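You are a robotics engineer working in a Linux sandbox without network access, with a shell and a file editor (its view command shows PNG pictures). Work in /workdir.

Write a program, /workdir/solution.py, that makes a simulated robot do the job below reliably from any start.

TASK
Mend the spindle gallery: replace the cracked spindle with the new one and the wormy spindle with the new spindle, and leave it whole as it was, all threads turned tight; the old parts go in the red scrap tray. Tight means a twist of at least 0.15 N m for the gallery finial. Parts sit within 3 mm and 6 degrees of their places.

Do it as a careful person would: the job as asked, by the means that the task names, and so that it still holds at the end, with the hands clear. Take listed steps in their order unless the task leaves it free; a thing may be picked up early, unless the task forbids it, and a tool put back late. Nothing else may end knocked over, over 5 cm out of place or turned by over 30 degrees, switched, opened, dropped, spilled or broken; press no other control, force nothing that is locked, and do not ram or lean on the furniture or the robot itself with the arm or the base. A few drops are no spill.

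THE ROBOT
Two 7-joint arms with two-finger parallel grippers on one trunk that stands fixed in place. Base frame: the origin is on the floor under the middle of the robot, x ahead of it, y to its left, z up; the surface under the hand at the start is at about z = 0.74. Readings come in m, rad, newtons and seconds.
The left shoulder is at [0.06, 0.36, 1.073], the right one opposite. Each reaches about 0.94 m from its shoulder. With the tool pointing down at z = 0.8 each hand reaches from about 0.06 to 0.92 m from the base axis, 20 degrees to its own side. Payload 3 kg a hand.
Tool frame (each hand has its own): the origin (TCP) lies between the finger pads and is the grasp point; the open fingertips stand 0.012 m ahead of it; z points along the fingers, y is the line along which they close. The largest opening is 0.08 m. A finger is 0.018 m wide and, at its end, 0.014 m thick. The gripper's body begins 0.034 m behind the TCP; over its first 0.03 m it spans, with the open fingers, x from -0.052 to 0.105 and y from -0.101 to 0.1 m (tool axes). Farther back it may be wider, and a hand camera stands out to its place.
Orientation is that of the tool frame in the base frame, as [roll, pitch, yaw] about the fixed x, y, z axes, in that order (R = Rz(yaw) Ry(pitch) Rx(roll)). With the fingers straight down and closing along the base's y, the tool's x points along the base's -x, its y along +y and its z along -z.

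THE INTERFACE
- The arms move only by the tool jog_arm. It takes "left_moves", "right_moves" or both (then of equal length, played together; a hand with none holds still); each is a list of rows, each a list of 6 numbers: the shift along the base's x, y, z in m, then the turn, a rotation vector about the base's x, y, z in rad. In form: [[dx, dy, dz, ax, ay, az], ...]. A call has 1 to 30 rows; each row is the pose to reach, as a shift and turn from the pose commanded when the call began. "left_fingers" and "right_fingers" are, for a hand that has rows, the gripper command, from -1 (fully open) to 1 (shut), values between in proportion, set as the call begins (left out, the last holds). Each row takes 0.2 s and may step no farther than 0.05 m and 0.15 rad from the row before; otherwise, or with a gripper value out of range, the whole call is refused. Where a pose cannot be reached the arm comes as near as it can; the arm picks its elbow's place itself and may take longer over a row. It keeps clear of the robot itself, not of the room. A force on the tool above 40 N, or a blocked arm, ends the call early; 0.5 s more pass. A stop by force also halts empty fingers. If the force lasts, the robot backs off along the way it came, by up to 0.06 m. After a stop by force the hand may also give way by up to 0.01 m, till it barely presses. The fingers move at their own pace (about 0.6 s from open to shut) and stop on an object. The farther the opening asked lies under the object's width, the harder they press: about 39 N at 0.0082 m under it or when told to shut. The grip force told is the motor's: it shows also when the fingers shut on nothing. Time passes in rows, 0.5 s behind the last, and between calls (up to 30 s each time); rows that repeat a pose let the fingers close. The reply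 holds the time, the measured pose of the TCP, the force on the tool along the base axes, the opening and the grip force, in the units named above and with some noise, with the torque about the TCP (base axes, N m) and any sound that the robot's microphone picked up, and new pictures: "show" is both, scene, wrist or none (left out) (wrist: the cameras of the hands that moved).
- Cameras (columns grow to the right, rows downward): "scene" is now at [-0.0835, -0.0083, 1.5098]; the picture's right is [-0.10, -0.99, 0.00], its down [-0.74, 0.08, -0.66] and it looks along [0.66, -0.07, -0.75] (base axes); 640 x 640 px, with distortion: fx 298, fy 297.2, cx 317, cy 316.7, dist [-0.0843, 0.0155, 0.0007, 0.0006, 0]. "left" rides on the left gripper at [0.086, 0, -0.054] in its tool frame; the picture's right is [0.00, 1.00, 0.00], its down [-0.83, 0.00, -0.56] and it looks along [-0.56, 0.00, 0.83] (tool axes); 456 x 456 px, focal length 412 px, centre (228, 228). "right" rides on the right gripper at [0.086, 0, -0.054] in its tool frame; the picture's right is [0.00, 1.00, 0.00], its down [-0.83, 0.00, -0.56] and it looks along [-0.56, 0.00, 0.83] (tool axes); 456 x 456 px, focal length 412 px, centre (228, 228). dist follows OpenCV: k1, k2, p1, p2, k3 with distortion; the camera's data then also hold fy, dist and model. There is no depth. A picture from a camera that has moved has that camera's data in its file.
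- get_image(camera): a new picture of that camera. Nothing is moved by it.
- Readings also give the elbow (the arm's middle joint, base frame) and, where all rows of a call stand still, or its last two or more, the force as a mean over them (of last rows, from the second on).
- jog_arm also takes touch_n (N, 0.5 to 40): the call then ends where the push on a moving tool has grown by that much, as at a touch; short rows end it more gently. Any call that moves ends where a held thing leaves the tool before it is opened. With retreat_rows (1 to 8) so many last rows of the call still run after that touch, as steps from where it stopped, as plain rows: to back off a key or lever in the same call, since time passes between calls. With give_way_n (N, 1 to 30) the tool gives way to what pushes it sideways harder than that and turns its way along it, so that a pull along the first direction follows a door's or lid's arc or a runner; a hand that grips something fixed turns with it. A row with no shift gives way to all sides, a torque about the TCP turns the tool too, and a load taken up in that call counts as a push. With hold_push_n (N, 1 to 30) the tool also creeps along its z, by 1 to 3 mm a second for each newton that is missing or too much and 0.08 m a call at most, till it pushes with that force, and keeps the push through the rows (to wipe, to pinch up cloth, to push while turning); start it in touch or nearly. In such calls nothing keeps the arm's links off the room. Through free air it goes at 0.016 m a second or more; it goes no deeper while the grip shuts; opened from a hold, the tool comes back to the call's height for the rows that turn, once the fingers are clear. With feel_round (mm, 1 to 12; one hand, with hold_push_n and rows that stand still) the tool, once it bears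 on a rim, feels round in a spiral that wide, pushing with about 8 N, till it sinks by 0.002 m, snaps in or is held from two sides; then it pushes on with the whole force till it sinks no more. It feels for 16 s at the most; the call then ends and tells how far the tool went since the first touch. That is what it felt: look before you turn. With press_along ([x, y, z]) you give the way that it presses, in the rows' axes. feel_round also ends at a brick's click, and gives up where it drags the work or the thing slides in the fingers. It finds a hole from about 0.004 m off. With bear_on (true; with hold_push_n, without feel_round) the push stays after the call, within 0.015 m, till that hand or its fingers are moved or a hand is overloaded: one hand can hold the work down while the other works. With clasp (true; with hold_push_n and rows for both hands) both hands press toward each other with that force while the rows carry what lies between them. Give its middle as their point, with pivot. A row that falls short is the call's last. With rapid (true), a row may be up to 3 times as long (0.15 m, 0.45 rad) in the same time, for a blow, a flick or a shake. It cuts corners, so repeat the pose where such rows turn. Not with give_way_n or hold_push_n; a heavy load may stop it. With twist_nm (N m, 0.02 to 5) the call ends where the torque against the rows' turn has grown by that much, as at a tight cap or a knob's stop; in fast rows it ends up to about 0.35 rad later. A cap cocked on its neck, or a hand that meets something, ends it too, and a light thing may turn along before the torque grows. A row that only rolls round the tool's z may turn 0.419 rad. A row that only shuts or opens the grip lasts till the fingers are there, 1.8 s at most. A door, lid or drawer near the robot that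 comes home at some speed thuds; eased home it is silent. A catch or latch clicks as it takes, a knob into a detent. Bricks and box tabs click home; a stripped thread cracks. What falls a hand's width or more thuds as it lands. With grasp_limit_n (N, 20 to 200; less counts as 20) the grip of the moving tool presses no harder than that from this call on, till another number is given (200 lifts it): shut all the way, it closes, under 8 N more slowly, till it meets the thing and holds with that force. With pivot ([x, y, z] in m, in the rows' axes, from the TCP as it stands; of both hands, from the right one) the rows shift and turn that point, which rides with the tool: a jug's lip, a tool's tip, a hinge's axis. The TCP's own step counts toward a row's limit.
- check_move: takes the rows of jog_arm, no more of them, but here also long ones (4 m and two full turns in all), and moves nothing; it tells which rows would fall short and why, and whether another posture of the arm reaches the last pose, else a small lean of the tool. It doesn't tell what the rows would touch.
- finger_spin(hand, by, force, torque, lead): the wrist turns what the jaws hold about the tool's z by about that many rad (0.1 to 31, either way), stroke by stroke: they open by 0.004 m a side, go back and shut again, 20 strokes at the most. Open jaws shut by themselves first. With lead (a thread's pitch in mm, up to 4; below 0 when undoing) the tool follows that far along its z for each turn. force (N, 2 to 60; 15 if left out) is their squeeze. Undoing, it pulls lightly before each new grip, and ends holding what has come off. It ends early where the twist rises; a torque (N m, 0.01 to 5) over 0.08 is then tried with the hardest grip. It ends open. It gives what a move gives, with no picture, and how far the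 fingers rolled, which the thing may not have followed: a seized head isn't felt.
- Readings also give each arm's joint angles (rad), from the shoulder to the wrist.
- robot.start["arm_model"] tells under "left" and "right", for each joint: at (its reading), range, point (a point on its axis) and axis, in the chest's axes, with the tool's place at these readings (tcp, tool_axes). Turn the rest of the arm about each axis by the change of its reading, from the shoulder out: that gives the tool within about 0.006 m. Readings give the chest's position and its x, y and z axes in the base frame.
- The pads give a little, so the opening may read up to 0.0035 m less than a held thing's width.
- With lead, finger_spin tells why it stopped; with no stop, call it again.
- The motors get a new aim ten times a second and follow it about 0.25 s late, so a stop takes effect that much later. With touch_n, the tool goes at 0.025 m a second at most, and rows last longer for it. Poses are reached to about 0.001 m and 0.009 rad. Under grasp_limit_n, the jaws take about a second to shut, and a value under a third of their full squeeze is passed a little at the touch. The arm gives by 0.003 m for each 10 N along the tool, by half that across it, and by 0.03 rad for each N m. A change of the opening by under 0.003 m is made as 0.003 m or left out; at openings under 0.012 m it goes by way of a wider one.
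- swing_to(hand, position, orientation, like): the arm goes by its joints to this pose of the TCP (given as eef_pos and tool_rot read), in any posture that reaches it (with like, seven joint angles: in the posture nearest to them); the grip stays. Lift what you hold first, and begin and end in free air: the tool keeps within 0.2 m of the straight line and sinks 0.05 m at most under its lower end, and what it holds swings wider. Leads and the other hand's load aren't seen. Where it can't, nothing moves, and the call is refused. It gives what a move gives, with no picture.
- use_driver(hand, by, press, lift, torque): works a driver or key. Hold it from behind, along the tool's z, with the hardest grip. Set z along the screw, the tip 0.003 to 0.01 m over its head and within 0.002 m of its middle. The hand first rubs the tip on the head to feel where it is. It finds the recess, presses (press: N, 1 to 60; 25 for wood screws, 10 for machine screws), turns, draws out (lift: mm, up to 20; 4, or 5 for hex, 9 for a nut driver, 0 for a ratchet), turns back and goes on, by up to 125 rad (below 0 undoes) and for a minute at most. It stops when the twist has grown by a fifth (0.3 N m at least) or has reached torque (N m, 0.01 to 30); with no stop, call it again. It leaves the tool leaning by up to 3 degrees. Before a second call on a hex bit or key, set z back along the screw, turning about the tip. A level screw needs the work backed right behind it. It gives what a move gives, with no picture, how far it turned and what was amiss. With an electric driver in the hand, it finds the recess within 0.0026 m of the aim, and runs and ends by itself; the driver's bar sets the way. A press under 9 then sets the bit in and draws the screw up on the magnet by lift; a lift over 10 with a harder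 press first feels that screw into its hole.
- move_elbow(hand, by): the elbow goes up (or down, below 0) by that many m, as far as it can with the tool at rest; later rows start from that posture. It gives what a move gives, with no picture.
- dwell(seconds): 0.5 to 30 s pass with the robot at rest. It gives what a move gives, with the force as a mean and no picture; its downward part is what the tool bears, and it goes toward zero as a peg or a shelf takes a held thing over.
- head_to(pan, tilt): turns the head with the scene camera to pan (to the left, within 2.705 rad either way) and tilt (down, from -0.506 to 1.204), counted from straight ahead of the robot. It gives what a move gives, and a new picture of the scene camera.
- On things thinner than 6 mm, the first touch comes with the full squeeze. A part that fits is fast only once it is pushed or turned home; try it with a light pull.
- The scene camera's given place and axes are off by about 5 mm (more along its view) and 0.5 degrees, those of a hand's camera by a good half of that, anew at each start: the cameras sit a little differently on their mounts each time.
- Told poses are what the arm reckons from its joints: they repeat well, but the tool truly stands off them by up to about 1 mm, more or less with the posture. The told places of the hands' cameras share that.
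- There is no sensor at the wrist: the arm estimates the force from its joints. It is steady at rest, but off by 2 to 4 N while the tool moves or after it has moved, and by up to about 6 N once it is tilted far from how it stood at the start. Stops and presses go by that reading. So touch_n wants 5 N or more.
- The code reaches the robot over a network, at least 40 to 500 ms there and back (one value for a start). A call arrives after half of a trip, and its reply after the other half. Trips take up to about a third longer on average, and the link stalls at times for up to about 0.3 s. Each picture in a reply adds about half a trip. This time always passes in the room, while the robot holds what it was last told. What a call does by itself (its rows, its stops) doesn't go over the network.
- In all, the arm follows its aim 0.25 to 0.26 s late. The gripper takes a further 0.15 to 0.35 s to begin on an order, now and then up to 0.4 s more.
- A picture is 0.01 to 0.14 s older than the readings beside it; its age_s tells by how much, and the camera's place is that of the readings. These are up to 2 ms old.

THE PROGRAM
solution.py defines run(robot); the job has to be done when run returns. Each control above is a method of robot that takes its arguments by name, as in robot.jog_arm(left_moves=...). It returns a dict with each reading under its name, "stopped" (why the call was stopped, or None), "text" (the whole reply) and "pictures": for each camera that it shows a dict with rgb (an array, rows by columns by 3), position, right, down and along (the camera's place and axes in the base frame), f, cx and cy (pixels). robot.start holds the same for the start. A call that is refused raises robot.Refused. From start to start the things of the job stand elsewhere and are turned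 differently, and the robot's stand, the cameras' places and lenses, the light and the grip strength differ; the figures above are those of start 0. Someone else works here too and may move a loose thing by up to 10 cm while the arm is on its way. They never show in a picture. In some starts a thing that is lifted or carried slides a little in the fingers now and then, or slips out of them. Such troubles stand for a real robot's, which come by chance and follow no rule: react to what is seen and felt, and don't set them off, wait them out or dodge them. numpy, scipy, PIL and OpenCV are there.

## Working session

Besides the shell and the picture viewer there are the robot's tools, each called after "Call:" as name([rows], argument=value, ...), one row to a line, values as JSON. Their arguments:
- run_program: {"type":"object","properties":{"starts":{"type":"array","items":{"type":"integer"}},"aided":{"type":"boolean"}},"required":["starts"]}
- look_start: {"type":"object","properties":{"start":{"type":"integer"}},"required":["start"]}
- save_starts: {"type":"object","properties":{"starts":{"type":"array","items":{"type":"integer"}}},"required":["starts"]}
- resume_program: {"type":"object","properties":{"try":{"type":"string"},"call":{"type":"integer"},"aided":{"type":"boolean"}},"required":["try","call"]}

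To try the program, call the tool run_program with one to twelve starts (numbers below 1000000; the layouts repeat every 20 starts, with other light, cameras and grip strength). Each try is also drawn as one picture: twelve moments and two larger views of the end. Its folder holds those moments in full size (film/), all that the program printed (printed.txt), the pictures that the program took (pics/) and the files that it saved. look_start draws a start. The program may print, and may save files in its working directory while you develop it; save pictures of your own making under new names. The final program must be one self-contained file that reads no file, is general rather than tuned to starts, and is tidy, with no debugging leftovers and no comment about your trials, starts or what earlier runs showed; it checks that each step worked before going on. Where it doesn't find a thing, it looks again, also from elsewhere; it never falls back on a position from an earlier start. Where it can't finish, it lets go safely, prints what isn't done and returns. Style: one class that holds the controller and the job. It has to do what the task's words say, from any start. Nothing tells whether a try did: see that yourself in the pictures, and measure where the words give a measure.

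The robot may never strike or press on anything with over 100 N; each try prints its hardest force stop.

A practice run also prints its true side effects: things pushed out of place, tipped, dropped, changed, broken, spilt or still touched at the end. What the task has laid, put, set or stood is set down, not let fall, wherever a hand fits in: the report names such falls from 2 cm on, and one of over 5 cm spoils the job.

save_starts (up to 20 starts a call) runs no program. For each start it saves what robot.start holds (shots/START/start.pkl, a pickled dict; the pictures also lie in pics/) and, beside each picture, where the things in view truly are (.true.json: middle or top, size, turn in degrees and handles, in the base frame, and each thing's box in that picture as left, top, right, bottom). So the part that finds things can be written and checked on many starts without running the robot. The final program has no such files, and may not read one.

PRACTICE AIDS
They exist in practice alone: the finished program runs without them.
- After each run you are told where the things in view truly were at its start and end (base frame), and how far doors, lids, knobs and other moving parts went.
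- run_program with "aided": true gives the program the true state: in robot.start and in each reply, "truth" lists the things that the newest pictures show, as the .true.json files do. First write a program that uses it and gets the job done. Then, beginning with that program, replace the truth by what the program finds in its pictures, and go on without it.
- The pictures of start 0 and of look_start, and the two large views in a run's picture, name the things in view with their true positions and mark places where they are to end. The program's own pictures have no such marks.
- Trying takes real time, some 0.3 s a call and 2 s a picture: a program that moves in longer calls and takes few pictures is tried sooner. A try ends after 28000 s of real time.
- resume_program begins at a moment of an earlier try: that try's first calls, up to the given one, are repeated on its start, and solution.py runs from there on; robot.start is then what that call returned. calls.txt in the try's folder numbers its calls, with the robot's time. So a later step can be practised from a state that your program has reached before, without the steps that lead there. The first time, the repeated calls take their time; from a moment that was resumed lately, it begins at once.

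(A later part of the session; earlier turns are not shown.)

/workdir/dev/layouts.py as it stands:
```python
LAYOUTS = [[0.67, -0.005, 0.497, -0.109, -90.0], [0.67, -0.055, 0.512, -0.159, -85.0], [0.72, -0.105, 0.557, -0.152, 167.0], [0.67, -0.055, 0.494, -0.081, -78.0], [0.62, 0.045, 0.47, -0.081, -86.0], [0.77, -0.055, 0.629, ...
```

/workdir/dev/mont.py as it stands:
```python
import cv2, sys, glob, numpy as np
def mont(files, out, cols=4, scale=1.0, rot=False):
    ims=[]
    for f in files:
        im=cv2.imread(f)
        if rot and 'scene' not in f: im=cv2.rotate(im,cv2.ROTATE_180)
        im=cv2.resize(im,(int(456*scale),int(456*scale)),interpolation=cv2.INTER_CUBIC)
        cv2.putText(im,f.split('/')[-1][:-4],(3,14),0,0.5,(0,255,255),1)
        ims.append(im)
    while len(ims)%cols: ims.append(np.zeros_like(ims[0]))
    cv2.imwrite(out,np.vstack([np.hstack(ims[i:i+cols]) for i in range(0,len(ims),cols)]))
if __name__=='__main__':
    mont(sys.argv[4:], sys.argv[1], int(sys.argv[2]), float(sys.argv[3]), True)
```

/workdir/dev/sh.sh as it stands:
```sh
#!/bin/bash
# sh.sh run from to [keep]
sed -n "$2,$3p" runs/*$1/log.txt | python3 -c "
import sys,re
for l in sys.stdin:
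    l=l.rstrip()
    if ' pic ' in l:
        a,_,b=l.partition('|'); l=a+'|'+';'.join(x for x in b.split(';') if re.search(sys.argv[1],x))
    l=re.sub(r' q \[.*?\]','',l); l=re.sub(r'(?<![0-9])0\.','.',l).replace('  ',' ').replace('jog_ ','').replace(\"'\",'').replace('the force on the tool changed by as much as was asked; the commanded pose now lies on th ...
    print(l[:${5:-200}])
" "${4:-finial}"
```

```bash
cd /workdir && python3 dev/mont.py /tmp/m.png 4 0.9 runs/024_start75/pics/{097,101,110,116}_right.png runs/024_start72/pics/{115,125,133,143}_right.png runs/024_start72/pics/{146,157,161,165}_right.png; dev/sh.sh 024_start72 169 270 finial 170
```

```text
  > centre_on_finial
   #94 pic right | finial [.67, -.105, .891] y-90 t0
    fit gold <[ .6689 -.1064 .8774] h.0 t.1> s.80 c.58
    fit gold <[ .669 -.1065 .8776] h.0 t.1> s.81 c.58
    fit gold <[ .669 -.1065 .8777] h.0 t.1> s.81 c.58
    fit gold <[ .669 -.1064 .8821] h.0 t.0> s.20 c.32
   #95 164.5s r n4 {touch_n: 10} -> [.6689, -.1061, .8905] [3.133, -.005, -1.172] F [.2, .3, 1.0] Tz .02 o .04 .0
   #96 165.4s r n1 -> [.6684, -.1063, .8912] [-3.138, -.002, -1.171] F [.3, -.1, .7] Tz -.17 o .04 .0
   #97 166.3s r n1 -> [.6693, -.1065, .8919] [-3.138, -.002, -1.171] F [.0, -.6, .3] Tz -.1 o .04 .0
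   #98 167.2s r n1 -> [.6695, -.1063, .8906] [-3.138, -.002, -1.171] F [.2, -.7, .3] Tz -.06 o .04 .0
   #99 168.1s r n1 -> [.6682, -.1064, .8906] [-3.138, -.002, -1.171] F [.8, -.4, .2] Tz -.14 o .04 .2
   #100 169.0s r n1 -> [.6693, -.1064, .8917] [-3.138, -.002, -1.173] F [.7, -.2, -.2] Tz -.2 o .04 .0
  < centre_on_finial .0005
   #101 237.7s fing r n0 {by: -31, force: 30, torque: .6, lead: -1.0} -> [.6683, -.1059, .8938] [-3.142, .002, 1.103] F [.5, .0, -.2] Tz -.18 o .0387 .1 !! fingers rolled
  > centre_on_finial
   #102 pic right | finial [.669, -.105, .893] y43 t0
    fit gold <[ .6686 -.1063 .8777] h.0 t.0> s.41 c.58
    fit gold <[ .6682 -.1062 .8794] h.0 t.2> s.74 c.64
    fit gold <[ .6682 -.1061 .8794] h.0 t.2> s.74 c.64
    fit gold <[ .6691 -.1064 .8826] h.0 t.0> s.22 c.47
   #103 239.0s r n1 -> [.6684, -.106, .8913] [-3.142, .002, 1.103] F [-.4, -.2, .5] Tz -.17 o .0387 .0
   #104 239.9s r n1 -> [.6693, -.1068, .8928] [-3.142, .002, 1.103] F [-.3, .1, -.2] Tz -.19 o .0387 .0
   #105 240.8s r n1 -> [.6693, -.1059, .8912] [-3.142, .002, 1.103] F [-.3, -.4, .3] Tz -.04 o .0387 .0
   #106 241.6s r n1 -> [.6687, -.1064, .8926] [-3.142, .002, 1.103] F [-.4, -.2, .1] Tz -.17 o .0387 .2
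   #107 242.5s r n1 -> [.6687, -.1068, .8908] [-3.142, .002, 1.103] F [.0, .0, .9] Tz -.09 o .0387 .0
  < centre_on_finial .0023
   #108 304.9s fing r n0 {by: -31, force: 30, torque: .6, lead: -1.0} -> [.6688, -.106, .8928] [3.138, .016, 1.107] F [1.2, -.5, .1] Tz -.08 o .0387 .0 !! fingers rolled:
  > centre_on_finial
   #109 pic right | finial [.669, -.105, .895] y47 t0
    fit gold <[ .6689 -.1063 .8778] h.0 t.2> s.38 c.37
    fit gold <[ .6687 -.1063 .8788] h.0 t.0> s.46 c.48
    fit gold <[ .6682 -.1062 .8808] h.0 t.4> s.67 c.66
    fit gold <[ .6685 -.1062 .8828] h.0 t.0> s.40 c.61
   #110 306.2s r n1 -> [.6685, -.1072, .8925] [3.137, -.002, 1.106] F [.7, -.2, .4] Tz -.19 o .0387 .0
   #111 307.1s r n1 -> [.6685, -.1056, .894] [3.137, -.002, 1.106] F [.8, -.9, .3] Tz -.2 o .0387 .1
   #112 308.0s r n1 -> [.6694, -.1066, .8933] [3.137, -.002, 1.106] F [.2, -.8, .2] Tz -.13 o .0387 .0
   #113 308.9s r n1 -> [.6694, -.1066, .8933] [3.137, -.002, 1.106] F [.2, -1.0, .2] Tz -.13 o .0387 .0
   #114 309.8s r n1 -> [.6685, -.1055, .8935] [3.137, -.002, 1.106] F [.7, -1.3, .5] Tz -.14 o .0387 .1
  < centre_on_finial .0038
   #115 369.9s fing r n0 {by: -31, force: 30, torque: .6, lead: -1.0} -> [.6683, -.1068, .9006] [3.142, .002, 1.115] F [1.2, -.7, -.7] Tz -.26 o .0246 27.9 !! fingers rol
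  > draw_finial_off
  > grasp right finial <[.  .  .014] h180.0 t180.0>
    #116 370.8s r n1 {right_fingers: 1.0, grasp_limit_n: 200} -> [.6682, -.1067, .9005] [3.142, .002, 1.115] F [1.0, -.8, -.6] Tz -.27 o .0246 28.0
  > lift_finial
    #117 372.3s r n4 {touch_n: 20} -> [.6682, -.1069, .907] [3.142, .002, 1.115] F [.4, .0, -1.1] Tz -.3 o .0246 28.0
    #118 pic right | finial [.669, -.105, .91] y49 t1
    fit teal <[ .6688 -.1063 .753 ] h-.2 t.1> s.49 c.50
    fit teal <[ .6683 -.1065 .7581] h.2 t.0> s.39 c.37
    #119 374.3s r n4 {touch_n: 8} -> [.6683, -.1071, .9] [3.142, .002, 1.115] F [-.2, -.1, -.6] Tz -.09 o .0246 28.3
  < lift_finial False
  > release right
    #120 375.6s r n1 {right_fingers: .025000000000000022} -> [.6684, -.1066, .9] [3.142, .002, 1.115] F [.4, .3, -.4] Tz -.27 o .0387 .1 !! heard: thud
  < draw_finial_off False
  > centre_on_finial
   #121 pic right | finial [.732, -.116, .751] y118 t115
    fit gold <[ .669 -.1064 .8759] h.0 t.0> s.05 c.00
    fit gold <[ .669 -.1064 .8794] h.0 t.0> s.05 c.00
    fit gold <[ .6689 -.1063 .8804] h.0 t.0> s.04 c.00
    fit gold <[ .669 -.1064 .8834] h.0 t.0> s.05 c.00
   #122 376.9s r n1 {right_fingers: .0} -> [.6684, -.1066, .9] [3.142, .002, 1.115] F [.4, .1, -.5] Tz -.26 o .0387 .0
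  XX centre_on_finial the finial is not where it was measured
  #123 378.8s r n4 {touch_n: 20} -> [.6683, -.1066, .9302] [3.142, .002, 1.115] F [.3, -.8, -1.1] Tz -.36 o .0387 .1
 > remove_finial
 > track_finial
 > unscrew_finial
  > hover_over_finial
  > park right
    #124 379.6s r n1 -> [.6679, -.1066, .9427] [-3.14, .002, 1.115] F [.0, -1.3, -.2] Tz -.25 o .0387 .2
    #125 384.7s r n22 -> [.5126, -.2978, 1.0412] [3.14, .0, -1.564] F [.4, 1.1, 1.4] Tz -.13 o .0387 .1
    #126 388.1s r n13 -> [.4204, -.41, 1.1007] [3.136, .001, -3.14] F [1.5, .0, -.3] Tz -.18 o .0387 .1
    #127 391.3s swin r n0 {position: [.42, -.41, 1.1], orientation: [3.141592653589793, .0, 3.141592653589793], like: [.6, -.75, -.6, 2.55, -.45, 1.27, .3]} -> [.4199, -.
  > look_over_middle
    #128 392.4s r n1 {right_fingers: -.25} -> [.4199, -.4099, 1.1003] [3.14, -.002, 3.141] F [.0, -.8, .5] Tz -.1 o .0496 .0
    #129 395.5s r n11 -> [.669, -.1061, .9419] [-3.138, .002, 1.967] F [1.4, -.5, .7] Tz -.21 o .0496 .1
    #130 396.4s r n1 -> [.6685, -.1079, .9321] [-3.138, .002, 1.965] F [.3, -.1, .8] Tz -.13 o .0496 .0
    #131 pic right | finial [.745, -.096, .751] y136 t115
    #132 397.6s r n1 -> [.6685, -.1079, .9424] [-3.138, .002, 1.967] F [.2, -.6, -.5] Tz -.2 o .0496 .0
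    #133 400.8s r n13 -> [.6684, -.1065, .9435] [3.135, -.005, -2.747] F [.4, .0, -.6] Tz -.25 o .0496 .1
    #134 401.7s r n1 -> [.6685, -.1066, .9315] [3.138, .004, -2.751] F [.2, .1, .5] Tz -.02 o .0496 .1
    #135 pic right | finial [.745, -.096, .751] y136 t115
    #136 402.9s r n1 -> [.6684, -.1065, .9432] [3.14, .004, -2.751] F [1.0, .0, -1.0] Tz -.21 o .0496 .1
    #137 406.2s r n13 -> [.6684, -.1062, .9421] [3.141, -.002, -1.173] F [1.8, -.3, -1.0] Tz -.08 o .0496 .0
    #138 407.1s r n1 -> [.6687, -.1073, .9327] [3.142, -.002, -1.178] F [.9, -.2, .7] Tz -.03 o .0496 .1
    #139 pic right | finial [.745, -.096, .751] y136 t115
    #140 408.3s r n1 -> [.6686, -.1069, .9423] [3.142, -.002, -1.178] F [.2, -.6, -.9] Tz -.3 o .0496 .0
    #141 411.6s r n13 -> [.669, -.1069, .9425] [-3.141, .002, .396] F [.7, -.4, .2] Tz -.19 o .0496 .1
    #142 412.4s r n1 -> [.669, -.1067, .9323] [-3.141, .002, .393] F [.2, -.5, 1.3] Tz -.06 o .0496 .1
    #143 pic right | finial [.745, -.096, .751] y136 t115
  < look_over_middle [4]
  > measure_base [4]
    fit teal <[ .6683 -.1059 .7529] h-.1 t.3> s.64 c.62
    fit teal <[ .6683 -.1059 .7529] h-.1 t.3> s.64 c.62
    fit teal <[ .6683 -.1059 .7529] h-.1 t.3> s.63 c.62
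    fit teal <[ .6683 -.1059 .7529] h-.1 t.3> s.64 c.62
    fit teal <[ .6683 -.1059 .7529] h-.1 t.3> s.64 c.62
  < measure_base <[ .6683 -.1059 .7529] h-.1 t.3>
    fit gold <[ .6673 -.1053 .8766] h-.1 t.0> s.07 c.00
    fit gold <[ .6683 -.106  .8794] h-.1 t.0> s.06 c.00
    fit gold <[ .6684 -.1057 .8833] h-.1 t.0> s.08 c.00
  XX hover_over_finial the finial is not to be seen on its stud
  #144 417.0s r n4 {touch_n: 20} -> [.6684, -.1069, .9628] [-3.141, .002, .393] F [.9, -.4, -.9] Tz -.2 o .0496 .1
 > remove_finial
```

View /tmp/m.png

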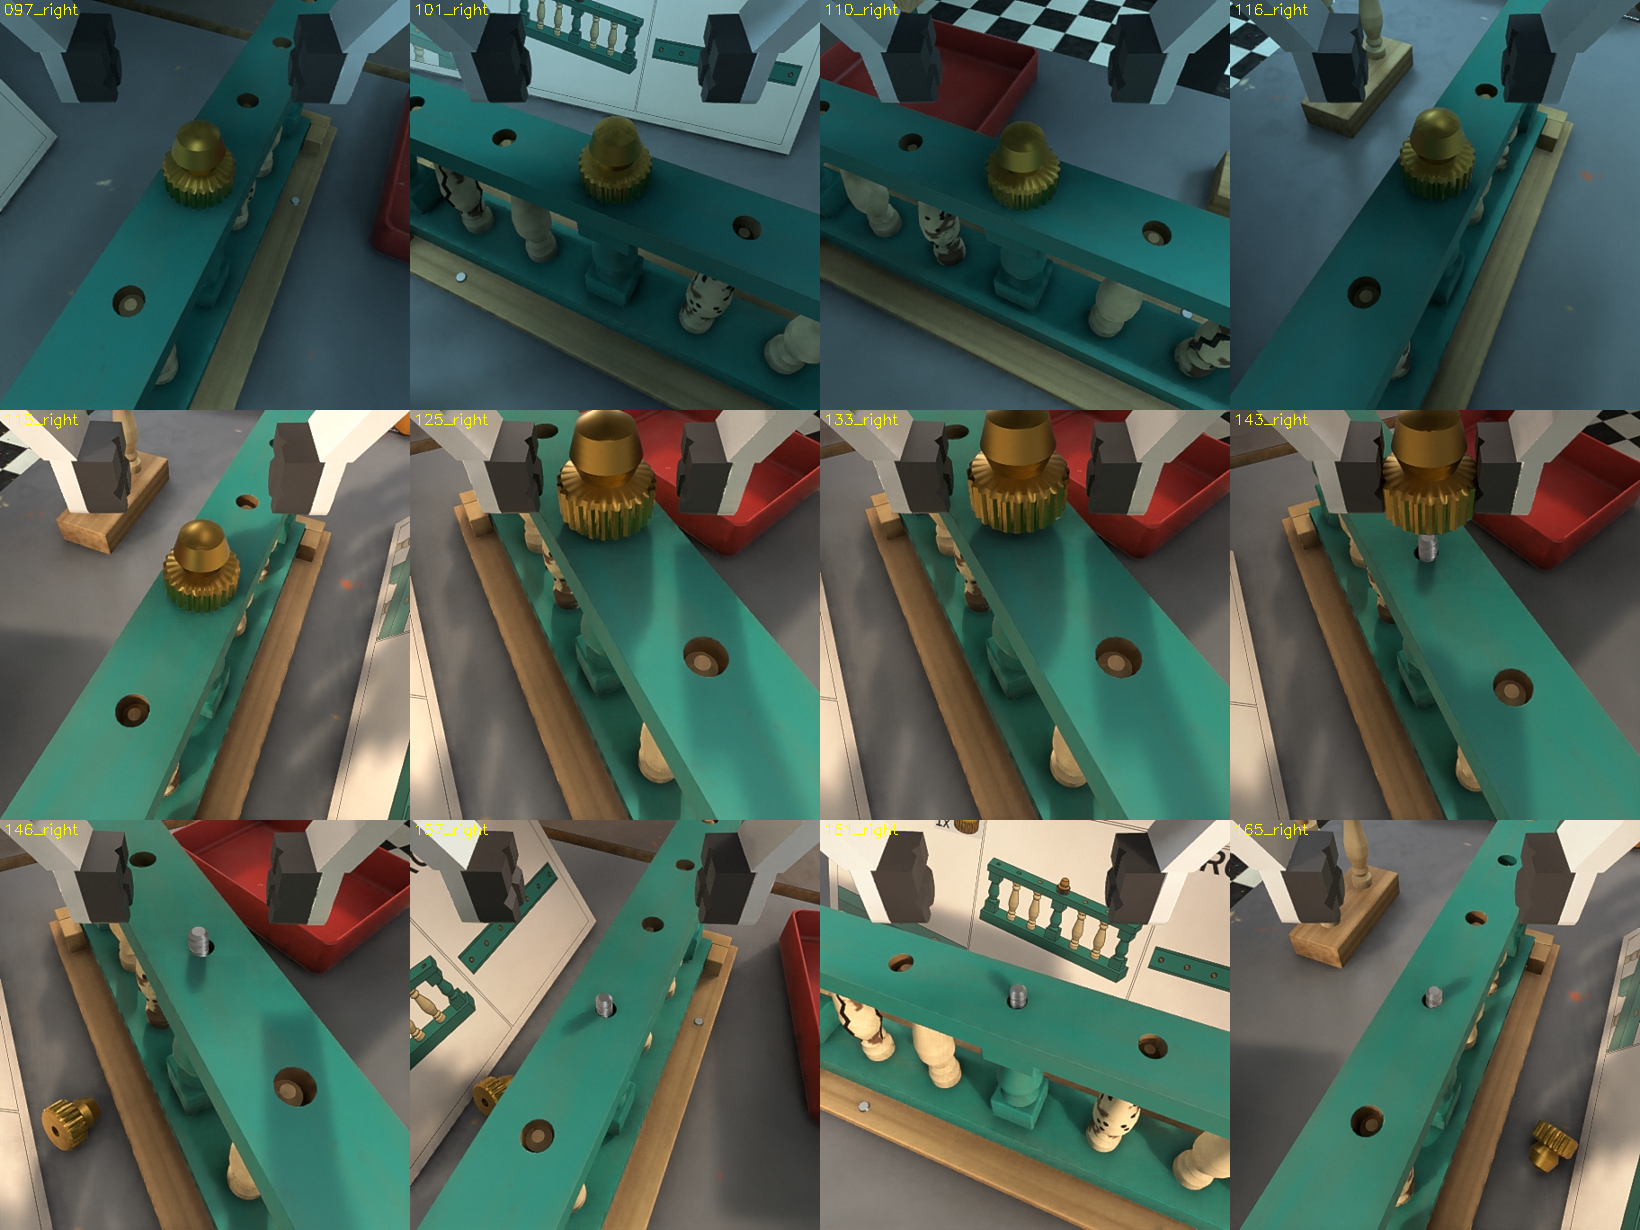

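```bash
cd /workdir && dev/sh.sh 024_start74 325 360 'tray' 150 | grep -v " r n\| l n"; echo ......; dev/sh.sh 024_start74 700 900 finial 190 | grep -v "fit teal" | cut -c1-190 | head -150
```

```text
  > seek_tray left
  > seek left scrap tray red <[ .498 -.1285 .7409] h3.9 t.0> [-1.5708 -1.309 -1.0472 -.7854 -.5236 -.2618 .   .2618 .5236 .7854 1.0472 1.309 ]
    #174 pic left | red scrap tray [.497, -.13, .757] y-86 t0
   < locate <[ .4979 -.1284 .7409] h3.8 t.0> s.24 c.72
    #176 pic left | red scrap tray [.497, -.13, .757] y-86 t0
   < locate <[ .4675 -.1355 .7409] h-86.2 t.0> s.36 c.14
    #178 pic left | red scrap tray [.497, -.13, .757] y-86 t0
   < locate <[ .5296 -.1536 .7409] h-86.2 t.0> s.47 c.43
    #180 pic left | red scrap tray [.497, -.13, .757] y-86 t0
   < locate <[ .5244 -.101  .7409] h-86.0 t.0> s.53 c.43
    #182 pic left | red scrap tray [.497, -.13, .757] y-86 t0
   < locate <[ .5169 -.1276 .7409] h3.3 t.0> s.43 c.42
    #184 pic left | red scrap tray [.497, -.13, .757] y-86 t0
   < locate <[ .4694 -.1581 .7409] h-86.2 t.0> s.43 c.21
    #186 pic left | red scrap tray [.497, -.13, .757] y-86 t0
   < locate <[ .3502 -.1061 .7409] h-86.2 t.0> s.28 c.12
    #188 pic left | red scrap tray [.497, -.13, .757] y-86 t0
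   < locate <[ .5273 -.1541 .7409] h-86.2 t.0> s.43 c.36
    #190 pic left | red scrap tray [.497, -.13, .757] y-86 t0
   < locate <[ .5348 -.0993 .7409] h-86.6 t.0> s.39 c.14
   XX seek the scrap tray is not to be found
 > scrap_spindle cracked spindle 102
  > seek_tray left
  > seek left scrap tray red <[ .498 -.1285 .7409] h3.9 t.0> [-1.5708 -1.309 -1.0472 -.7854 -.5236 -.2618 .   .2618 .5236 .7854 1.0472 1.309 ]
......
   #305 706.5s r n1 {right_fingers: -.25} -> [.6706, .0449, .9229] [3.138, .0, -1.571] F [-.2, -1.0, .9] Tz -.13 o .0499 .1
   #306 711.4s r n21 -> [.6687, .0456, .9319] [3.14, -.002, 2.161] F [-.8, -.3, .5] Tz .05 o .0499 .0
   #307 pic right | finial [.547, .044, .755] y72 t0
   #308 715.1s r n13 -> [.6689, .0451, .9313] [-3.136, -.002, -2.552] F [-1.0, -.1, -.5] Tz -.11 o .0499 .0
   #309 pic right | finial [.547, .044, .755] y72 t0
   #310 718.8s r n13 -> [.6691, .0451, .9313] [3.14, .004, -.984] F [-1.1, -.5, 1.6] Tz -.02 o .0499 .1
   #311 pic right | finial [.547, .044, .755] y72 t0
   #312 722.4s r n13 -> [.669, .0447, .9315] [3.14, -.002, .583] F [-.2, -.4, -1.3] Tz .0 o .0499 .0
   #313 pic right | finial [.547, .044, .755] y72 t0
  < look_over_middle [4]
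  > measure_base [4]
  < measure_base <[.6689 .0459 .7525] h-.0 t.2>
   fit gold <[.6684 .0452 .7526] h-.0 t.2> s.81 c.00
 > refit_finial
 > track_finial
 > seek_tray right
  > seek right scrap tray red <[ .4978 -.1284 .7409] h3.8 t.0> [-1.5708 -1.309 -1.0472 -.7854 -.5236 -.2618 .   .2618 .5236 .7854 1.0472 1.309 ]
   #314 729.8s r n22 -> [.4857, -.0821, 1.0032] [3.056, -.06, -2.147] F [.4, -1.6, .0] Tz .1 o .0499 .1
   #315 732.1s r n8 -> [.4201, -.129, 1.0295] [3.133, -.148, 3.14] F [-1.1, -.5, .0] Tz .15 o .0499 .1
   #316 pic right | finial [.547, .044, .755] y72 t0
  < locate <[ .4971 -.1297 .7409] h3.8 t.0> s.44 c.77
  < seek <[ .4971 -.1297 .7409] h3.8 t.0>
 < scrap [<[ .523 -.1314 .7549] h77.6 t90.0>, <[ .4741 -.1403 .7549] h-86.1 t90.0>]
 > start_finial
  > hold right finial
  > pick_up right finial
   > park right
    #317 735.0s r n8 -> [.4196, -.4102, 1.1003] [-3.138, .0, -3.137] F [-.4, -1.0, -.1] Tz -.02 o .0499 .0
   > plan_grip right finial <[.55  .0454 .7395] h30.0 t.0>
   < plan <[.55  .0454 .7565] h-150.0 t180.0> cost .29 lean -.00 open .037 [.  .  .017]
    #319 736.7s r n1 {right_fingers: .07499999999999984} -> [.4196, -.4098, 1.1] [-3.134, -.002, -3.138] F [-.9, -1.2, 1.3] Tz .11 o .037 .0
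    #320 740.1s r n13 -> [.5498, .0465, .9227] [3.14, .004, -2.618] F [-1.0, -.2, -.3] Tz .01 o .037 .1
    #321 741.4s r n3 -> [.5505, .0442, .8074] [3.14, -.002, -2.62] F [-.6, -.9, 1.3] Tz -.01 o .037 .1
    #322 pic right | finial [.547, .044, .755] y72 t0
    fit gold <[.5471 .044 .7406] h30.0 t.6> s.83 c.74
   > come_down right <[.5469 .0441 .7565] h-150.0 t180.0>
    #323 744.2s r n5 {touch_n: 7} -> [.5469, .044, .763] [-3.142, -.003, -2.618] F [.1, -1.0, .3] Tz .14 o .037 .1
    #324 745.6s r n4 {touch_n: 6} -> [.5471, .0445, .7572] [3.142, -.004, -2.62] F [-1.0, -1.6, .7] Tz .04 o .037 .2
   < come_down False
    #325 746.5s r n1 -> [.5467, .0446, .7563] [-3.138, .005, -2.618] F [-1.9, -.9, .7] Tz -.07 o .037 .1
    #326 747.4s r n1 -> [.5476, .0431, .7573] [3.133, .002, -2.62] F [-.5, -.9, .2] Tz .07 o .037 .1
    #327 748.3s r n1 -> [.5455, .0445, .756] [-3.138, -.002, -2.61] F [-.5, -1.1, -.6] Tz .06 o .037 .1
    #328 749.3s r n1 -> [.5476, .0446, .7561] [-3.138, -.002, -2.618] F [-.6, -1.1, .2] Tz -.02 o .037 .0
    #329 750.2s r n1 -> [.547, .0438, .7564] [-3.138, -.004, -2.618] F [-.4, -.3, -.1] Tz -.01 o .037 .1
   > grasp right finial <[-.0001 -.0003 .0169] h180.0 t179.7>
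    #330 751.3s r n1 {right_fingers: 1.0, grasp_limit_n: 200} -> [.5469, .0439, .7565] [-3.138, -.002, -2.618] F [-.3, -.2, .1] Tz -.02 o .0251 29.5
    #331 753.4s r n7 {touch_n: 20} -> [.5472, .0437, .787] [-3.138, -.002, -2.618] F [-.9, -.8, .4] Tz -.15 o .0251 29.7
   #332 754.8s r n3 -> [.5466, .0436, .8461] [-3.138, .002, -2.618] F [-.5, -.2, .9] Tz -.03 o .0 23.5 !! stopped in row 3 (right hand): the held thing left the tool; the commanded pose is n
   #333 756.5s dwel r n0 {seconds: 1.0} -> [.5468, .0438, .8464] [-3.138, .002, -2.618] F [-.8, -.7, .7] Tz .05 o .0 23.4
  XX start_finial the finial slipped out of the right hand
  #334 758.4s r n4 {touch_n: 20} -> [.5464, .0436, .876] [-3.138, .002, -2.618] F [-1.2, .7, -.4] Tz -.07 o .0 23.6
 > refit_finial
 > track_finial
  > find right finial
  > look_round right [.547 .0438 .7409]
   > park right
    #335 759.5s r n2 -> [.5461, .0435, .9229] [-3.138, .002, -2.618] F [-.4, .0, .3] Tz -.04 o .0 23.3
    #336 762.8s r n13 -> [.4197, -.4099, 1.1] [3.14, .005, -3.14] F [.3, -1.2, .8] Tz .1 o .0 23.8
    #337 764.5s r n1 {right_fingers: -1.0} -> [.42, -.41, 1.1001] [-3.14, .004, -3.14] F [.0, -1.7, .3] Tz .04 o .0795 .1
    #338 767.6s r n12 -> [.5372, -.0941, 1.0473] [3.142, -.007, -1.642] F [-.6, -1.3, -.3] Tz .19 o .0795 .0
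    #339 pic right | finial [.529, .091, .751] y-16 t115
    #340 771.3s r n13 -> [.5431, .0438, 1.0809] [-3.14, -.447, 3.138] F [-.3, -1.1, -1.1] Tz .03 o .0795 .0
    #341 pic right | finial [.529, .091, .751] y-16 t115
    #342 773.6s r n5 -> [.381, .044, 1.0327] [3.138, .103, 3.142] F [-1.1, -1.6, .5] Tz -.17 o .0795 .0
    #343 pic right | finial [.529, .091, .751] y-16 t115
    #344 776.8s r n11 -> [.5103, .177, 1.0483] [-3.136, -.005, 1.84] F [-.9, -.2, 1.7] Tz .08 o .0795 .1
    #345 pic right | finial [.529, .091, .751] y-16 t115
  < look_round [4]
    fit gold <[.5319 .0881 .7386] h-.0 t2.4> s.34 c.38
    fit gold <[.5318 .0862 .7387] h-.0 t.9> s.60 c.30
    fit gold <[.5356 .0948 .7427] h-119.9 t43.4> s.37 c.42
    fit gold <[.5349 .0942 .7436] h-119.9 t41.8> s.52 c.44
    fit gold <[.5375 .0774 .7526] h115.4 t89.5> s.30 c.34
    fit gold <[.5384 .0764 .7521] h-54.4 t91.1> s.47 c.38
    fit gold <[.5363 .0791 .7566] h-60.0 t119.2> s.34 c.41
    fit gold <[.5359 .0803 .7578] h-60.0 t118.3> s.76 c.40
    fit gold <[.5321 .0881 .7382] h-.0 t2.5> s.31 c.38
    fit gold <[.5319 .0861 .7387] h-.0 t.8> s.59 c.30
    fit gold <[.5356 .0948 .7427] h-119.9 t43.4> s.37 c.42
    fit gold <[.5349 .0942 .7436] h-119.9 t41.8> s.52 c.44
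    fit gold <[.5389 .075 .7523] h119.3 t87.4> s.32 c.36
    fit gold <[.5387 .076 .7521] h119.7 t86.6> s.41 c.34
    fit gold <[.5363 .0791 .7566] h-60.0 t119.2> s.34 c.41
    fit gold <[.5359 .0804 .7577] h-60.0 t118.2> s.75 c.40
  < find <[.5359 .0803 .7578] h-60.0 t118.3>
 > seek_tray right
  > seek right scrap tray red <[ .4971 -.1297 .7409] h3.8 t.0> [-1.5708 -1.309 -1.0472 -.7854 -.5236 -.2618 .   .2618 .5236 .7854 1.0472 1.309 ]
   #346 782.9s r n11 -> [.4185, -.1295, 1.0295] [3.135, -.152, -3.136] F [-1.1, -.3, -.2] Tz -.06 o .0795 .1
   #347 pic right | finial [.529, .091, .751] y-16 t115
  < locate <[ .4974 -.1297 .7409] h3.7 t.0> s.44 c.77
  < seek <[ .4974 -.1297 .7409] h3.7 t.0>
 < scrap [<[ .5238 -.1302 .7549] h-102.1 t90.0>, <[ .4746 -.1389 .7549] h-86.4 t90.0>]
 > start_finial
  > hold right finial
  > pick_up right finial
   > park right
    #348 786.5s r n8 -> [.4202, -.4085, 1.0997] [3.141, .002, 3.14] F [-.8, -.1, .1] Tz .11 o .0795 .2
    #349 788.7s swin r n0 {position: [.42, -.41, 1.1], orientation: [3.141592653589793, .0, 3.141592653589793], like: [.6, -.75, -.6, 2.55, -.45, 1.27, .3]} -> [.4203, -.4104, 1.0999] [3.141
   > plan_grip right finial <[.5359 .0803 .7578] h-60.0 t118.3>
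   < plan <[.5327 .0851 .7581] h-56.3 t154.2> cost 1.87 lean 1.61 open .037 [-.003  .   .0049]
    #351 790.7s r n1 {right_fingers: .07499999999999984} -> [.4203, -.4104, 1.0999] [3.141, .003, 3.14] F [-.4, -.5, 1.1] Tz .1 o .0366 .0
    #352 795.0s r n18 -> [.5329, .0851, .9231] [3.139, -.45, -.979] F [-1.7, -.4, 1.2] Tz -.01 o .0366 .0
    #353 796.3s r n3 -> [.5322, .0853, .8086] [-3.142, -.45, -.981] F [-2.1, -.4, 1.5] Tz .09 o .0366 .1
    #354 pic right | finial [.529, .091, .751] y-16 t115
    fit gold <[.535 .081 .7582] h-60.1 t118.1> s.76 c.92
   > come_down right <[.5318 .0857 .7581] h-56.3 t154.2>
    #355 799.0s r n5 {touch_n: 7} -> [.5321, .0853, .7658] [3.14, -.45, -.981] F [-1.3, -1.1, 1.2] Tz .07 o .0366 .0
    #356 800.5s r n4 {touch_n: 6} -> [.5313, .0864, .7573] [-3.136, -.456, -.983] F [-2.0, -1.9, .6] Tz .0 o .0366 .0
   < come_down False
    #357 801.4s r n1 -> [.5324, .0855, .7588] [3.14, -.451, -.981] F [-2.3, -1.8, 1.6] Tz .13 o .0366 .0
    #358 802.3s r n1 -> [.5314, .0853, .7576] [3.14, -.451, -.981] F [-1.8, -1.4, 1.5] Tz .05 o .0366 .0
    #359 803.2s r n1 -> [.5314, .0864, .7587] [3.14, -.451, -.981] F [-1.5, -2.0, .9] Tz -.04 o .0366 .1
    #360 804.1s r n1 -> [.5326, .0856, .7576] [3.14, -.451, -.981] F [-1.3, -1.0, .2] Tz .11 o .0366 .1
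    #361 805.0s r n1 -> [.5316, .0856, .7588] [3.14, -.451, -.981] F [-1.3, -.8, 1.3] Tz -.08 o .0366 .0
   > grasp right finial <[-.0036 .0002 .0045] h-1.0 t87.5>
    #362 806.1s r n1 {right_fingers: 1.0, grasp_limit_n: 200} -> [.5315, .0854, .7586] [3.14, -.451, -.981] F [-2.0, -.8, 1.5] Tz -.1 o .0246 30.2
    #363 808.2s r n7 {touch_n: 20} -> [.5313, .0851, .7883] [3.14, -.451, -.981] F [-1.2, -.8, -.5] Tz -.08 o .0246 29.6
  > lay_aside right
   > free_place right
   < free_place <[.5489 .046 .7591] h150.0 t155.9>
    #365 813.8s r n22 -> [.549, .0467, .7991] [-3.138, .43, 2.625] F [-1.6, .8, .2] Tz -.08 o .0246 30.0
   > come_down right <[.5489 .046 .7741] h150.0 t155.9> .0270
    #366 815.2s r n2 {touch_n: 7} -> [.5486, .046, .7819] [3.14, .415, 2.609] F [-2.3, -.4, -.3] Tz .17 o .0246 29.6
    #367 819.2s r n18 {touch_n: 6} -> [.549, .0462, .7581] [3.141, .415, 2.618] F [-2.1, -.5, 1.2] Tz .12 o .0246 29.7 !! stopped in row 15 (right hand): touch rows line, as far along as the
   < come_down True
   > release right
    #368 820.2s r n1 {right_fingers: .025000000000000022} -> [.549, .0462, .7581] [3.141, .415, 2.618] F [-1.7, -.2, 1.0] Tz .11 o .0386 .1
    #369 821.7s r n4 -> [.5493, .0456, .8078] [3.142, .415, 2.619] F [-.6, -.8, -.4] Tz -.04 o .0386 .1
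  > pick_up right finial
   > find right finial
   > look_round right [.5465 .0477 .7409]
    > park right
     #370 823.0s r n3 -> [.5484, .046, .9231] [3.14, .414, 2.62] F [-2.5, .6, .1] Tz -.14 o .0386 .0
     #371 827.0s r n13 -> [.4206, -.4103, 1.1005] [3.14, .007, 3.14] F [-1.0, -.6, .1] Tz -.05 o .0386 .1
     #372 832.6s swin r n0 {position: [.42, -.41, 1.1], orientation: [3.141592653589793, .0, 3.141592653589793], like: [.6, -.75, -.6, 2.55, -.45, 1.27, .3]} -> [.4201, -.4099, 1.0999] [3.14
     #373 834.6s r n1 {right_fingers: -1.0} -> [.42, -.4099, 1.0999] [3.14, .0, 3.138] F [-.7, -.5, -.7] Tz .1 o .08 .1
     #374 837.9s r n13 -> [.5368, -.0907, 1.0481] [3.14, -.005, -1.639] F [.3, .4, .7] Tz .01 o .08 .1
     #375 pic right | finial [.57, .022, .751] y112 t115
     #376 841.5s r n13 -> [.5421, .0477, 1.0806] [-3.138, -.447, -3.14] F [-1.9, -1.4, -.3] Tz .0 o .08 .0
     #377 pic right | finial [.57, .022, .751] y112 t115
     #378 843.5s r n5 -> [.3806, .0483, 1.0325] [3.142, .103, 3.141] F [-.8, -1.5, .4] Tz .03 o .08 .1
     #379 pic right | finial [.57, .022, .751] y112 t115
     #380 846.7s r n11 -> [.5101, .181, 1.0478] [3.14, .003, 1.84] F [-1.3, -.3, -.2] Tz -.11 o .08 .1
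     #381 pic right | finial [.57, .022, .751] y112 t115
   < look_round [4]
     fit gold <[.5662 .0211 .7422] h.1 t10.3> s.46 c.44
     fit gold <[.5648 .0199 .742 ] h-.0 t7.5> s.58 c.40
     fit gold <[.5708 .0168 .7451] h150.1 t49.3> s.41 c.45
     fit gold <[.5717 .0181 .7443] h150.1 t49.3> s.51 c.45
     fit gold <[.5536 .0215 .7516] h-.2 t86.6> s.28 c.34
```

```bash
cd /workdir && ls shots | tr '\n' ' '; ls shots/0 shots/0/pics 2>/dev/null; cat dev/t8.py; cat dev/st.py; df -h . | tail -1; python3 -c "
import json,glob
f=sorted(glob.glob('shots/*/pics/*right*.true.json'))[0]; print(f, open(f).read()[:900])"
```

```text
0 1 10 11 12 13 14 15 16 17 18 19 2 3 4 5 6 7 8 9 shots/0:
pics
start.pkl

shots/0/pics:
000_left.json
000_left.png
000_left.true.json
000_right.json
000_right.png
000_right.true.json
000_scene.json
000_scene.png
000_scene.true.json
import sys, re, time; sys.path.insert(0,'dev')
from dbg import *
import types
V = types.ModuleType('V'); exec(open('src/a_vision.py').read() + open('src/b_job.py').read(), V.__dict__)
from layouts import LAYOUTS
MM = 0.001
def L(f, opening=0.08, mount=np.zeros(6)):
    p = load_pic(f); v = V.make_view(p, mount)
    if 'scene' not in f: v.tool = v.told @ V.inverse(V.CAMERA); v.covers = [(V.fingers(opening), v.tool)]
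    return v
def G(run):
    n = int(run.split('start')[1]) % 20
    return V.pose([LAYOUTS[n][0], LAYOUTS[n][1], 0.752])
def pics(run):
    """yields NS(file, hand, opening, mount, truth, next line, step) for each hand picture in the log"""
    lines = open(run + '/log.txt').read().split('\n'); n = dict(left=0, right=0); op = dict(left=.08, right=.08); mount = dict(left=np.zeros(6), right=np.zeros(6))
    files = {h: sorted(glob.glob(run + '/pics/*_%s.png' % h), key=lambda f: int(f.split('/')[-1].split('_')[0]))[1:] for h in n}; cal = None; steps = []
    for i, l in enumerate(lines):
        m = re.search(r's (?:jog_|fing) ([lr]) .* o ([\d.]+) ', l)
        if m: op['left' if m[1] == 'l' else 'right'] = float(m[2])
        m = re.match(r'( *)> (\w+)(.*)', l)
        if m:
            steps = [s for s in steps if s[0] < len(m[1])] + [(len(m[1]), m[2])]
            if m[2] == 'calibrate': cal = m[3].split()[0]
        m = re.search(r'< mount \[(.*?)\]', l)
        if m: mount[cal] = np.array(m[1].split(), float)
        m = re.search(r'( *)#(\d+) pic (left|right) \|(.*)', l)
        if m:
            h = m[3]; tr = [(t[0].strip(), np.array(eval(t[1])), int(t[2]), int(t[3])) for t in re.findall(r'([a-z ]+) (\[.*?\]) y(-?\d+) t(-?\d+)', m[4])]
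            if n[h] < len(files[h]):
                yield V.NS(file=files[h][n[h]], call=int(m[2]), hand=h, opening=op[h], mount=mount[h].copy(), truth=tr, next=lines[i + 1], steps=[s[1] for s in steps if s[0] < len(m[1]) - 1], run=run)
            n[h] += 1
def view_of(p): return L(p.file, p.opening, p.mount)
def tinted(v, t): return V.NS(**{**vars(v), 'rgb': np.dstack([v.tints[t] * 200] * 3).astype('float32')})
"""rebuilds the job's state from a log, up to the first line that matches"""
exec(open('dev/t8.py').read())
import pickle, itertools
START = pickle.load(open('shots/0/start.pkl', 'rb'))
def P(txt):
    m = re.search(r'<\[(.*?)\] h(\S+) t(\S+?)>', txt); return np.array(m[1].split(), float), np.radians(float(m[2])), np.radians(float(m[3]))
def level(txt): p, h, t = P(txt); return V.pose(p, V.turn(V.UP * h))
def state(run, pat, k=1):
    run = sorted(glob.glob('runs/*%s*' % run))[-1]; lines = open(run + '/log.txt').read().split('\n')
    end = [i for i, l in enumerate(lines) if re.search(pat, l)][k - 1]; lines = lines[:end + 1]
    j = V.GalleryMender(V.NS(start=START, check_move=None)); j.holder, j.fitter = 'right', 'left'; j.can_visit = lambda *a: True
    j.rail.shaft = V.pose(R=np.array([-V.UP, -V.X, V.Y]).T); what = None; j.last = {}
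    for l in lines:
        s = l.strip()
        if s.startswith('< mount'): j.base = level(s); j.table = j.base[2, 3] - 0.012
        if s.startswith('> seek ') : what = 'tray' if 'scrap' in s else 'stand'
        if s.startswith('< seek <'): setattr(j, what, level(s))
        if s.startswith('> grasp'):
            if 'finial' in s: j.finial.home = False; j.finial.T = None
            if 'rail' in s: j.rail.home = False
        if s.startswith('> draw_spindle'):
            p = P(s)[0]
            if 'new' in s: j.stocked.remove(min(j.stocked, key=lambda y: np.linalg.norm(V.place(j.stand, [0, y * MM, 0.024]) - p)))
            else: j.filled.remove(102 if 'cracked' in s else -52)
        if s.startswith('> insert_spindle'): slot = int(s.split()[-1])
        if s.startswith('> release left') and 'slot' in dir() and slot and slot not in j.filled: j.filled.append(slot); slot = None
        m = re.search(r'finial (\[[^]]*\]) y\S+ t0', s)
        if m and ' pic ' in s and not j.finial.home and eval(m[1])[2] < 0.76: j.finial.T = V.pose(np.array(eval(m[1])) - [0, 0, 0.015])
        m = re.search(r'#(\d+)', s)
        if m: call = int(m[1])
        if s.startswith('< look_round'): upto = call
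        if s.startswith('< find'): j.found = P(s)
    ps = [p for p in pics(run) if p.call <= upto][-4:]
    j.table_views = [V.covered(view_of(p), j.obstacles()) for p in ps]; j.files = [p.file for p in ps]; j.truth = ps[-1].truth
    return j
def spindle_pose(p, h, t, near):
    return V.pose(p, V.turn(V.UP * h) @ V.turn(V.Y * t))
/dev/vda        252G  4.0G   78G   5% /
shots/0/pics/000_right.true.json {"time_s": 0.0, "things": [{"name": "spindle", "centre": [0.515, 0.185, 0.808], "size": [0.021, 0.021, 0.109], "yaw": -90.0, "tilt": 0, "foot_top_z": [0.753, 0.862]}, {"name": "spindle", "centre": [0.67, 0.047, 0.818], "size": [0.021, 0.021, 0.109], "yaw": -90.0, "tilt": 0, "foot_top_z": [0.763, 0.872]}, {"name": "spindle", "centre": [0.515, 0.125, 0.808], "size": [0.021, 0.021, 0.109], "yaw": -90.0, "tilt": 0, "foot_top_z": [0.753, 0.862]}, {"name": "spindle", "centre": [0.67, -0.107, 0.818], "size": [0.021, 0.021, 0.109], "yaw": -90.0, "tilt": 0, "foot_top_z": [0.763, 0.872], "box": [354, 78, 416, 141]}, {"name": "top rail", "centre": [0.67, -0.005, 0.869], "size": [0.34, 0.034, 0.014], "yaw": -90.0, "tilt": 0, "foot_top_z": [0.862, 0.876], "box": [295, 103, 456, 164]}, {"name": "gallery finial", "centre": [0.67, -0.005, 0.891], "size": [0.026, 0.026, 0.03], "yaw": -90.0, "tilt": 0, "f
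```

Call:
save_starts(starts=[1000,1001,1002,1003,1004,1005,1006,1007,1008,1009,1010,1011,1012,1013,1014,1015,1016,1017,1018,1019])

```text
shots/1000: start.pkl, pics/000_scene.true.json, pics/000_right.true.json, pics/000_left.true.json
shots/1001: start.pkl, pics/000_scene.true.json, pics/000_right.true.json, pics/000_left.true.json
shots/1002: start.pkl, pics/000_scene.true.json, pics/000_right.true.json, pics/000_left.true.json
shots/1003: start.pkl, pics/000_scene.true.json, pics/000_right.true.json, pics/000_left.true.json
shots/1004: start.pkl, pics/000_scene.true.json, pics/000_right.true.json, pics/000_left.true.json
shots/1005: start.pkl, pics/000_scene.true.json, pics/000_right.true.json, pics/000_left.true.json
shots/1006: start.pkl, pics/000_scene.true.json, pics/000_right.true.json, pics/000_left.true.json
shots/1007: start.pkl, pics/000_scene.true.json, pics/000_right.true.json, pics/000_left.true.json
shots/1008: start.pkl, pics/000_scene.true.json, pics/000_right.true.json, pics/000_left.true.json
shots/1009: start.pkl, pics/000_scene.true.json, pics/000_right.true.json, pics/000_left.true.json
shots/1010: start.pkl, pics/000_scene.true.json, pics/000_right.true.json, pics/000_left.true.json
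shots/1011: start.pkl, pics/000_scene.true.json, pics/000_right.true.json, pics/000_left.true.json
shots/1012: start.pkl, pics/000_scene.true.json, pics/000_right.true.json, pics/000_left.true.json
shots/1013: start.pkl, pics/000_scene.true.json, pics/000_right.true.json, pics/000_left.true.json
shots/1014: start.pkl, pics/000_scene.true.json, pics/000_right.true.json, pics/000_left.true.json
shots/1015: start.pkl, pics/000_scene.true.json, pics/000_right.true.json, pics/000_left.true.json
shots/1016: start.pkl, pics/000_scene.true.json, pics/000_right.true.json, pics/000_left.true.json
shots/1017: start.pkl, pics/000_scene.true.json, pics/000_right.true.json, pics/000_left.true.json
shots/1018: start.pkl, pics/000_scene.true.json, pics/000_right.true.json, pics/000_left.true.json
shots/1019: start.pkl, pics/000_scene.true.json, pics/000_right.true.json, pics/000_left.true.json
```

Call:
save_starts(starts=[1020,1021,1022,1023,1024,1025,1026,1027,1028,1029,1030,1031,1032,1033,1034,1035,1036,1037,1038,1039])

```text
shots/1020: start.pkl, pics/000_scene.true.json, pics/000_right.true.json, pics/000_left.true.json
shots/1021: start.pkl, pics/000_scene.true.json, pics/000_right.true.json, pics/000_left.true.json
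shots/1022: start.pkl, pics/000_scene.true.json, pics/000_right.true.json, pics/000_left.true.json
shots/1023: start.pkl, pics/000_scene.true.json, pics/000_right.true.json, pics/000_left.true.json
shots/1024: start.pkl, pics/000_scene.true.json, pics/000_right.true.json, pics/000_left.true.json
shots/1025: start.pkl, pics/000_scene.true.json, pics/000_right.true.json, pics/000_left.true.json
shots/1026: start.pkl, pics/000_scene.true.json, pics/000_right.true.json, pics/000_left.true.json
shots/1027: start.pkl, pics/000_scene.true.json, pics/000_right.true.json, pics/000_left.true.json
shots/1028: start.pkl, pics/000_scene.true.json, pics/000_right.true.json, pics/000_left.true.json
shots/1029: start.pkl, pics/000_scene.true.json, pics/000_right.true.json, pics/000_left.true.json
shots/1030: start.pkl, pics/000_scene.true.json, pics/000_right.true.json, pics/000_left.true.json
shots/1031: start.pkl, pics/000_scene.true.json, pics/000_right.true.json, pics/000_left.true.json
shots/1032: start.pkl, pics/000_scene.true.json, pics/000_right.true.json, pics/000_left.true.json
shots/1033: start.pkl, pics/000_scene.true.json, pics/000_right.true.json, pics/000_left.true.json
shots/1034: start.pkl, pics/000_scene.true.json, pics/000_right.true.json, pics/000_left.true.json
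shots/1035: start.pkl, pics/000_scene.true.json, pics/000_right.true.json, pics/000_left.true.json
shots/1036: start.pkl, pics/000_scene.true.json, pics/000_right.true.json, pics/000_left.true.json
shots/1037: start.pkl, pics/000_scene.true.json, pics/000_right.true.json, pics/000_left.true.json
shots/1038: start.pkl, pics/000_scene.true.json, pics/000_right.true.json, pics/000_left.true.json
shots/1039: start.pkl, pics/000_scene.true.json, pics/000_right.true.json, pics/000_left.true.json
```

Call:
save_starts(starts=[1040,1041,1042,1043,1044,1045,1046,1047,1048,1049,1050,1051,1052,1053,1054,1055,1056,1057,1058,1059])

```text
shots/1040: start.pkl, pics/000_scene.true.json, pics/000_right.true.json, pics/000_left.true.json
shots/1041: start.pkl, pics/000_scene.true.json, pics/000_right.true.json, pics/000_left.true.json
shots/1042: start.pkl, pics/000_scene.true.json, pics/000_right.true.json, pics/000_left.true.json
shots/1043: start.pkl, pics/000_scene.true.json, pics/000_right.true.json, pics/000_left.true.json
shots/1044: start.pkl, pics/000_scene.true.json, pics/000_right.true.json, pics/000_left.true.json
shots/1045: start.pkl, pics/000_scene.true.json, pics/000_right.true.json, pics/000_left.true.json
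shots/1046: start.pkl, pics/000_scene.true.json, pics/000_right.true.json, pics/000_left.true.json
shots/1047: start.pkl, pics/000_scene.true.json, pics/000_right.true.json, pics/000_left.true.json
shots/1048: start.pkl, pics/000_scene.true.json, pics/000_right.true.json, pics/000_left.true.json
shots/1049: start.pkl, pics/000_scene.true.json, pics/000_right.true.json, pics/000_left.true.json
shots/1050: start.pkl, pics/000_scene.true.json, pics/000_right.true.json, pics/000_left.true.json
shots/1051: start.pkl, pics/000_scene.true.json, pics/000_right.true.json, pics/000_left.true.json
shots/1052: start.pkl, pics/000_scene.true.json, pics/000_right.true.json, pics/000_left.true.json
shots/1053: start.pkl, pics/000_scene.true.json, pics/000_right.true.json, pics/000_left.true.json
shots/1054: start.pkl, pics/000_scene.true.json, pics/000_right.true.json, pics/000_left.true.json
shots/1055: start.pkl, pics/000_scene.true.json, pics/000_right.true.json, pics/000_left.true.json
shots/1056: start.pkl, pics/000_scene.true.json, pics/000_right.true.json, pics/000_left.true.json
shots/1057: start.pkl, pics/000_scene.true.json, pics/000_right.true.json, pics/000_left.true.json
shots/1058: start.pkl, pics/000_scene.true.json, pics/000_right.true.json, pics/000_left.true.json
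shots/1059: start.pkl, pics/000_scene.true.json, pics/000_right.true.json, pics/000_left.true.json
```

Call:
save_starts(starts=[1060,1061,1062,1063,1064,1065,1066,1067,1068,1069,1070,1071,1072,1073,1074,1075,1076,1077,1078,1079])

```text
shots/1060: start.pkl, pics/000_scene.true.json, pics/000_right.true.json, pics/000_left.true.json
shots/1061: start.pkl, pics/000_scene.true.json, pics/000_right.true.json, pics/000_left.true.json
shots/1062: start.pkl, pics/000_scene.true.json, pics/000_right.true.json, pics/000_left.true.json
shots/1063: start.pkl, pics/000_scene.true.json, pics/000_right.true.json, pics/000_left.true.json
shots/1064: start.pkl, pics/000_scene.true.json, pics/000_right.true.json, pics/000_left.true.json
shots/1065: start.pkl, pics/000_scene.true.json, pics/000_right.true.json, pics/000_left.true.json
shots/1066: start.pkl, pics/000_scene.true.json, pics/000_right.true.json, pics/000_left.true.json
shots/1067: start.pkl, pics/000_scene.true.json, pics/000_right.true.json, pics/000_left.true.json
shots/1068: start.pkl, pics/000_scene.true.json, pics/000_right.true.json, pics/000_left.true.json
shots/1069: start.pkl, pics/000_scene.true.json, pics/000_right.true.json, pics/000_left.true.json
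shots/1070: start.pkl, pics/000_scene.true.json, pics/000_right.true.json, pics/000_left.true.json
shots/1071: start.pkl, pics/000_scene.true.json, pics/000_right.true.json, pics/000_left.true.json
shots/1072: start.pkl, pics/000_scene.true.json, pics/000_right.true.json, pics/000_left.true.json
shots/1073: start.pkl, pics/000_scene.true.json, pics/000_right.true.json, pics/000_left.true.json
shots/1074: start.pkl, pics/000_scene.true.json, pics/000_right.true.json, pics/000_left.true.json
shots/1075: start.pkl, pics/000_scene.true.json, pics/000_right.true.json, pics/000_left.true.json
shots/1076: start.pkl, pics/000_scene.true.json, pics/000_right.true.json, pics/000_left.true.json
shots/1077: start.pkl, pics/000_scene.true.json, pics/000_right.true.json, pics/000_left.true.json
shots/1078: start.pkl, pics/000_scene.true.json, pics/000_right.true.json, pics/000_left.true.json
shots/1079: start.pkl, pics/000_scene.true.json, pics/000_right.true.json, pics/000_left.true.json
```

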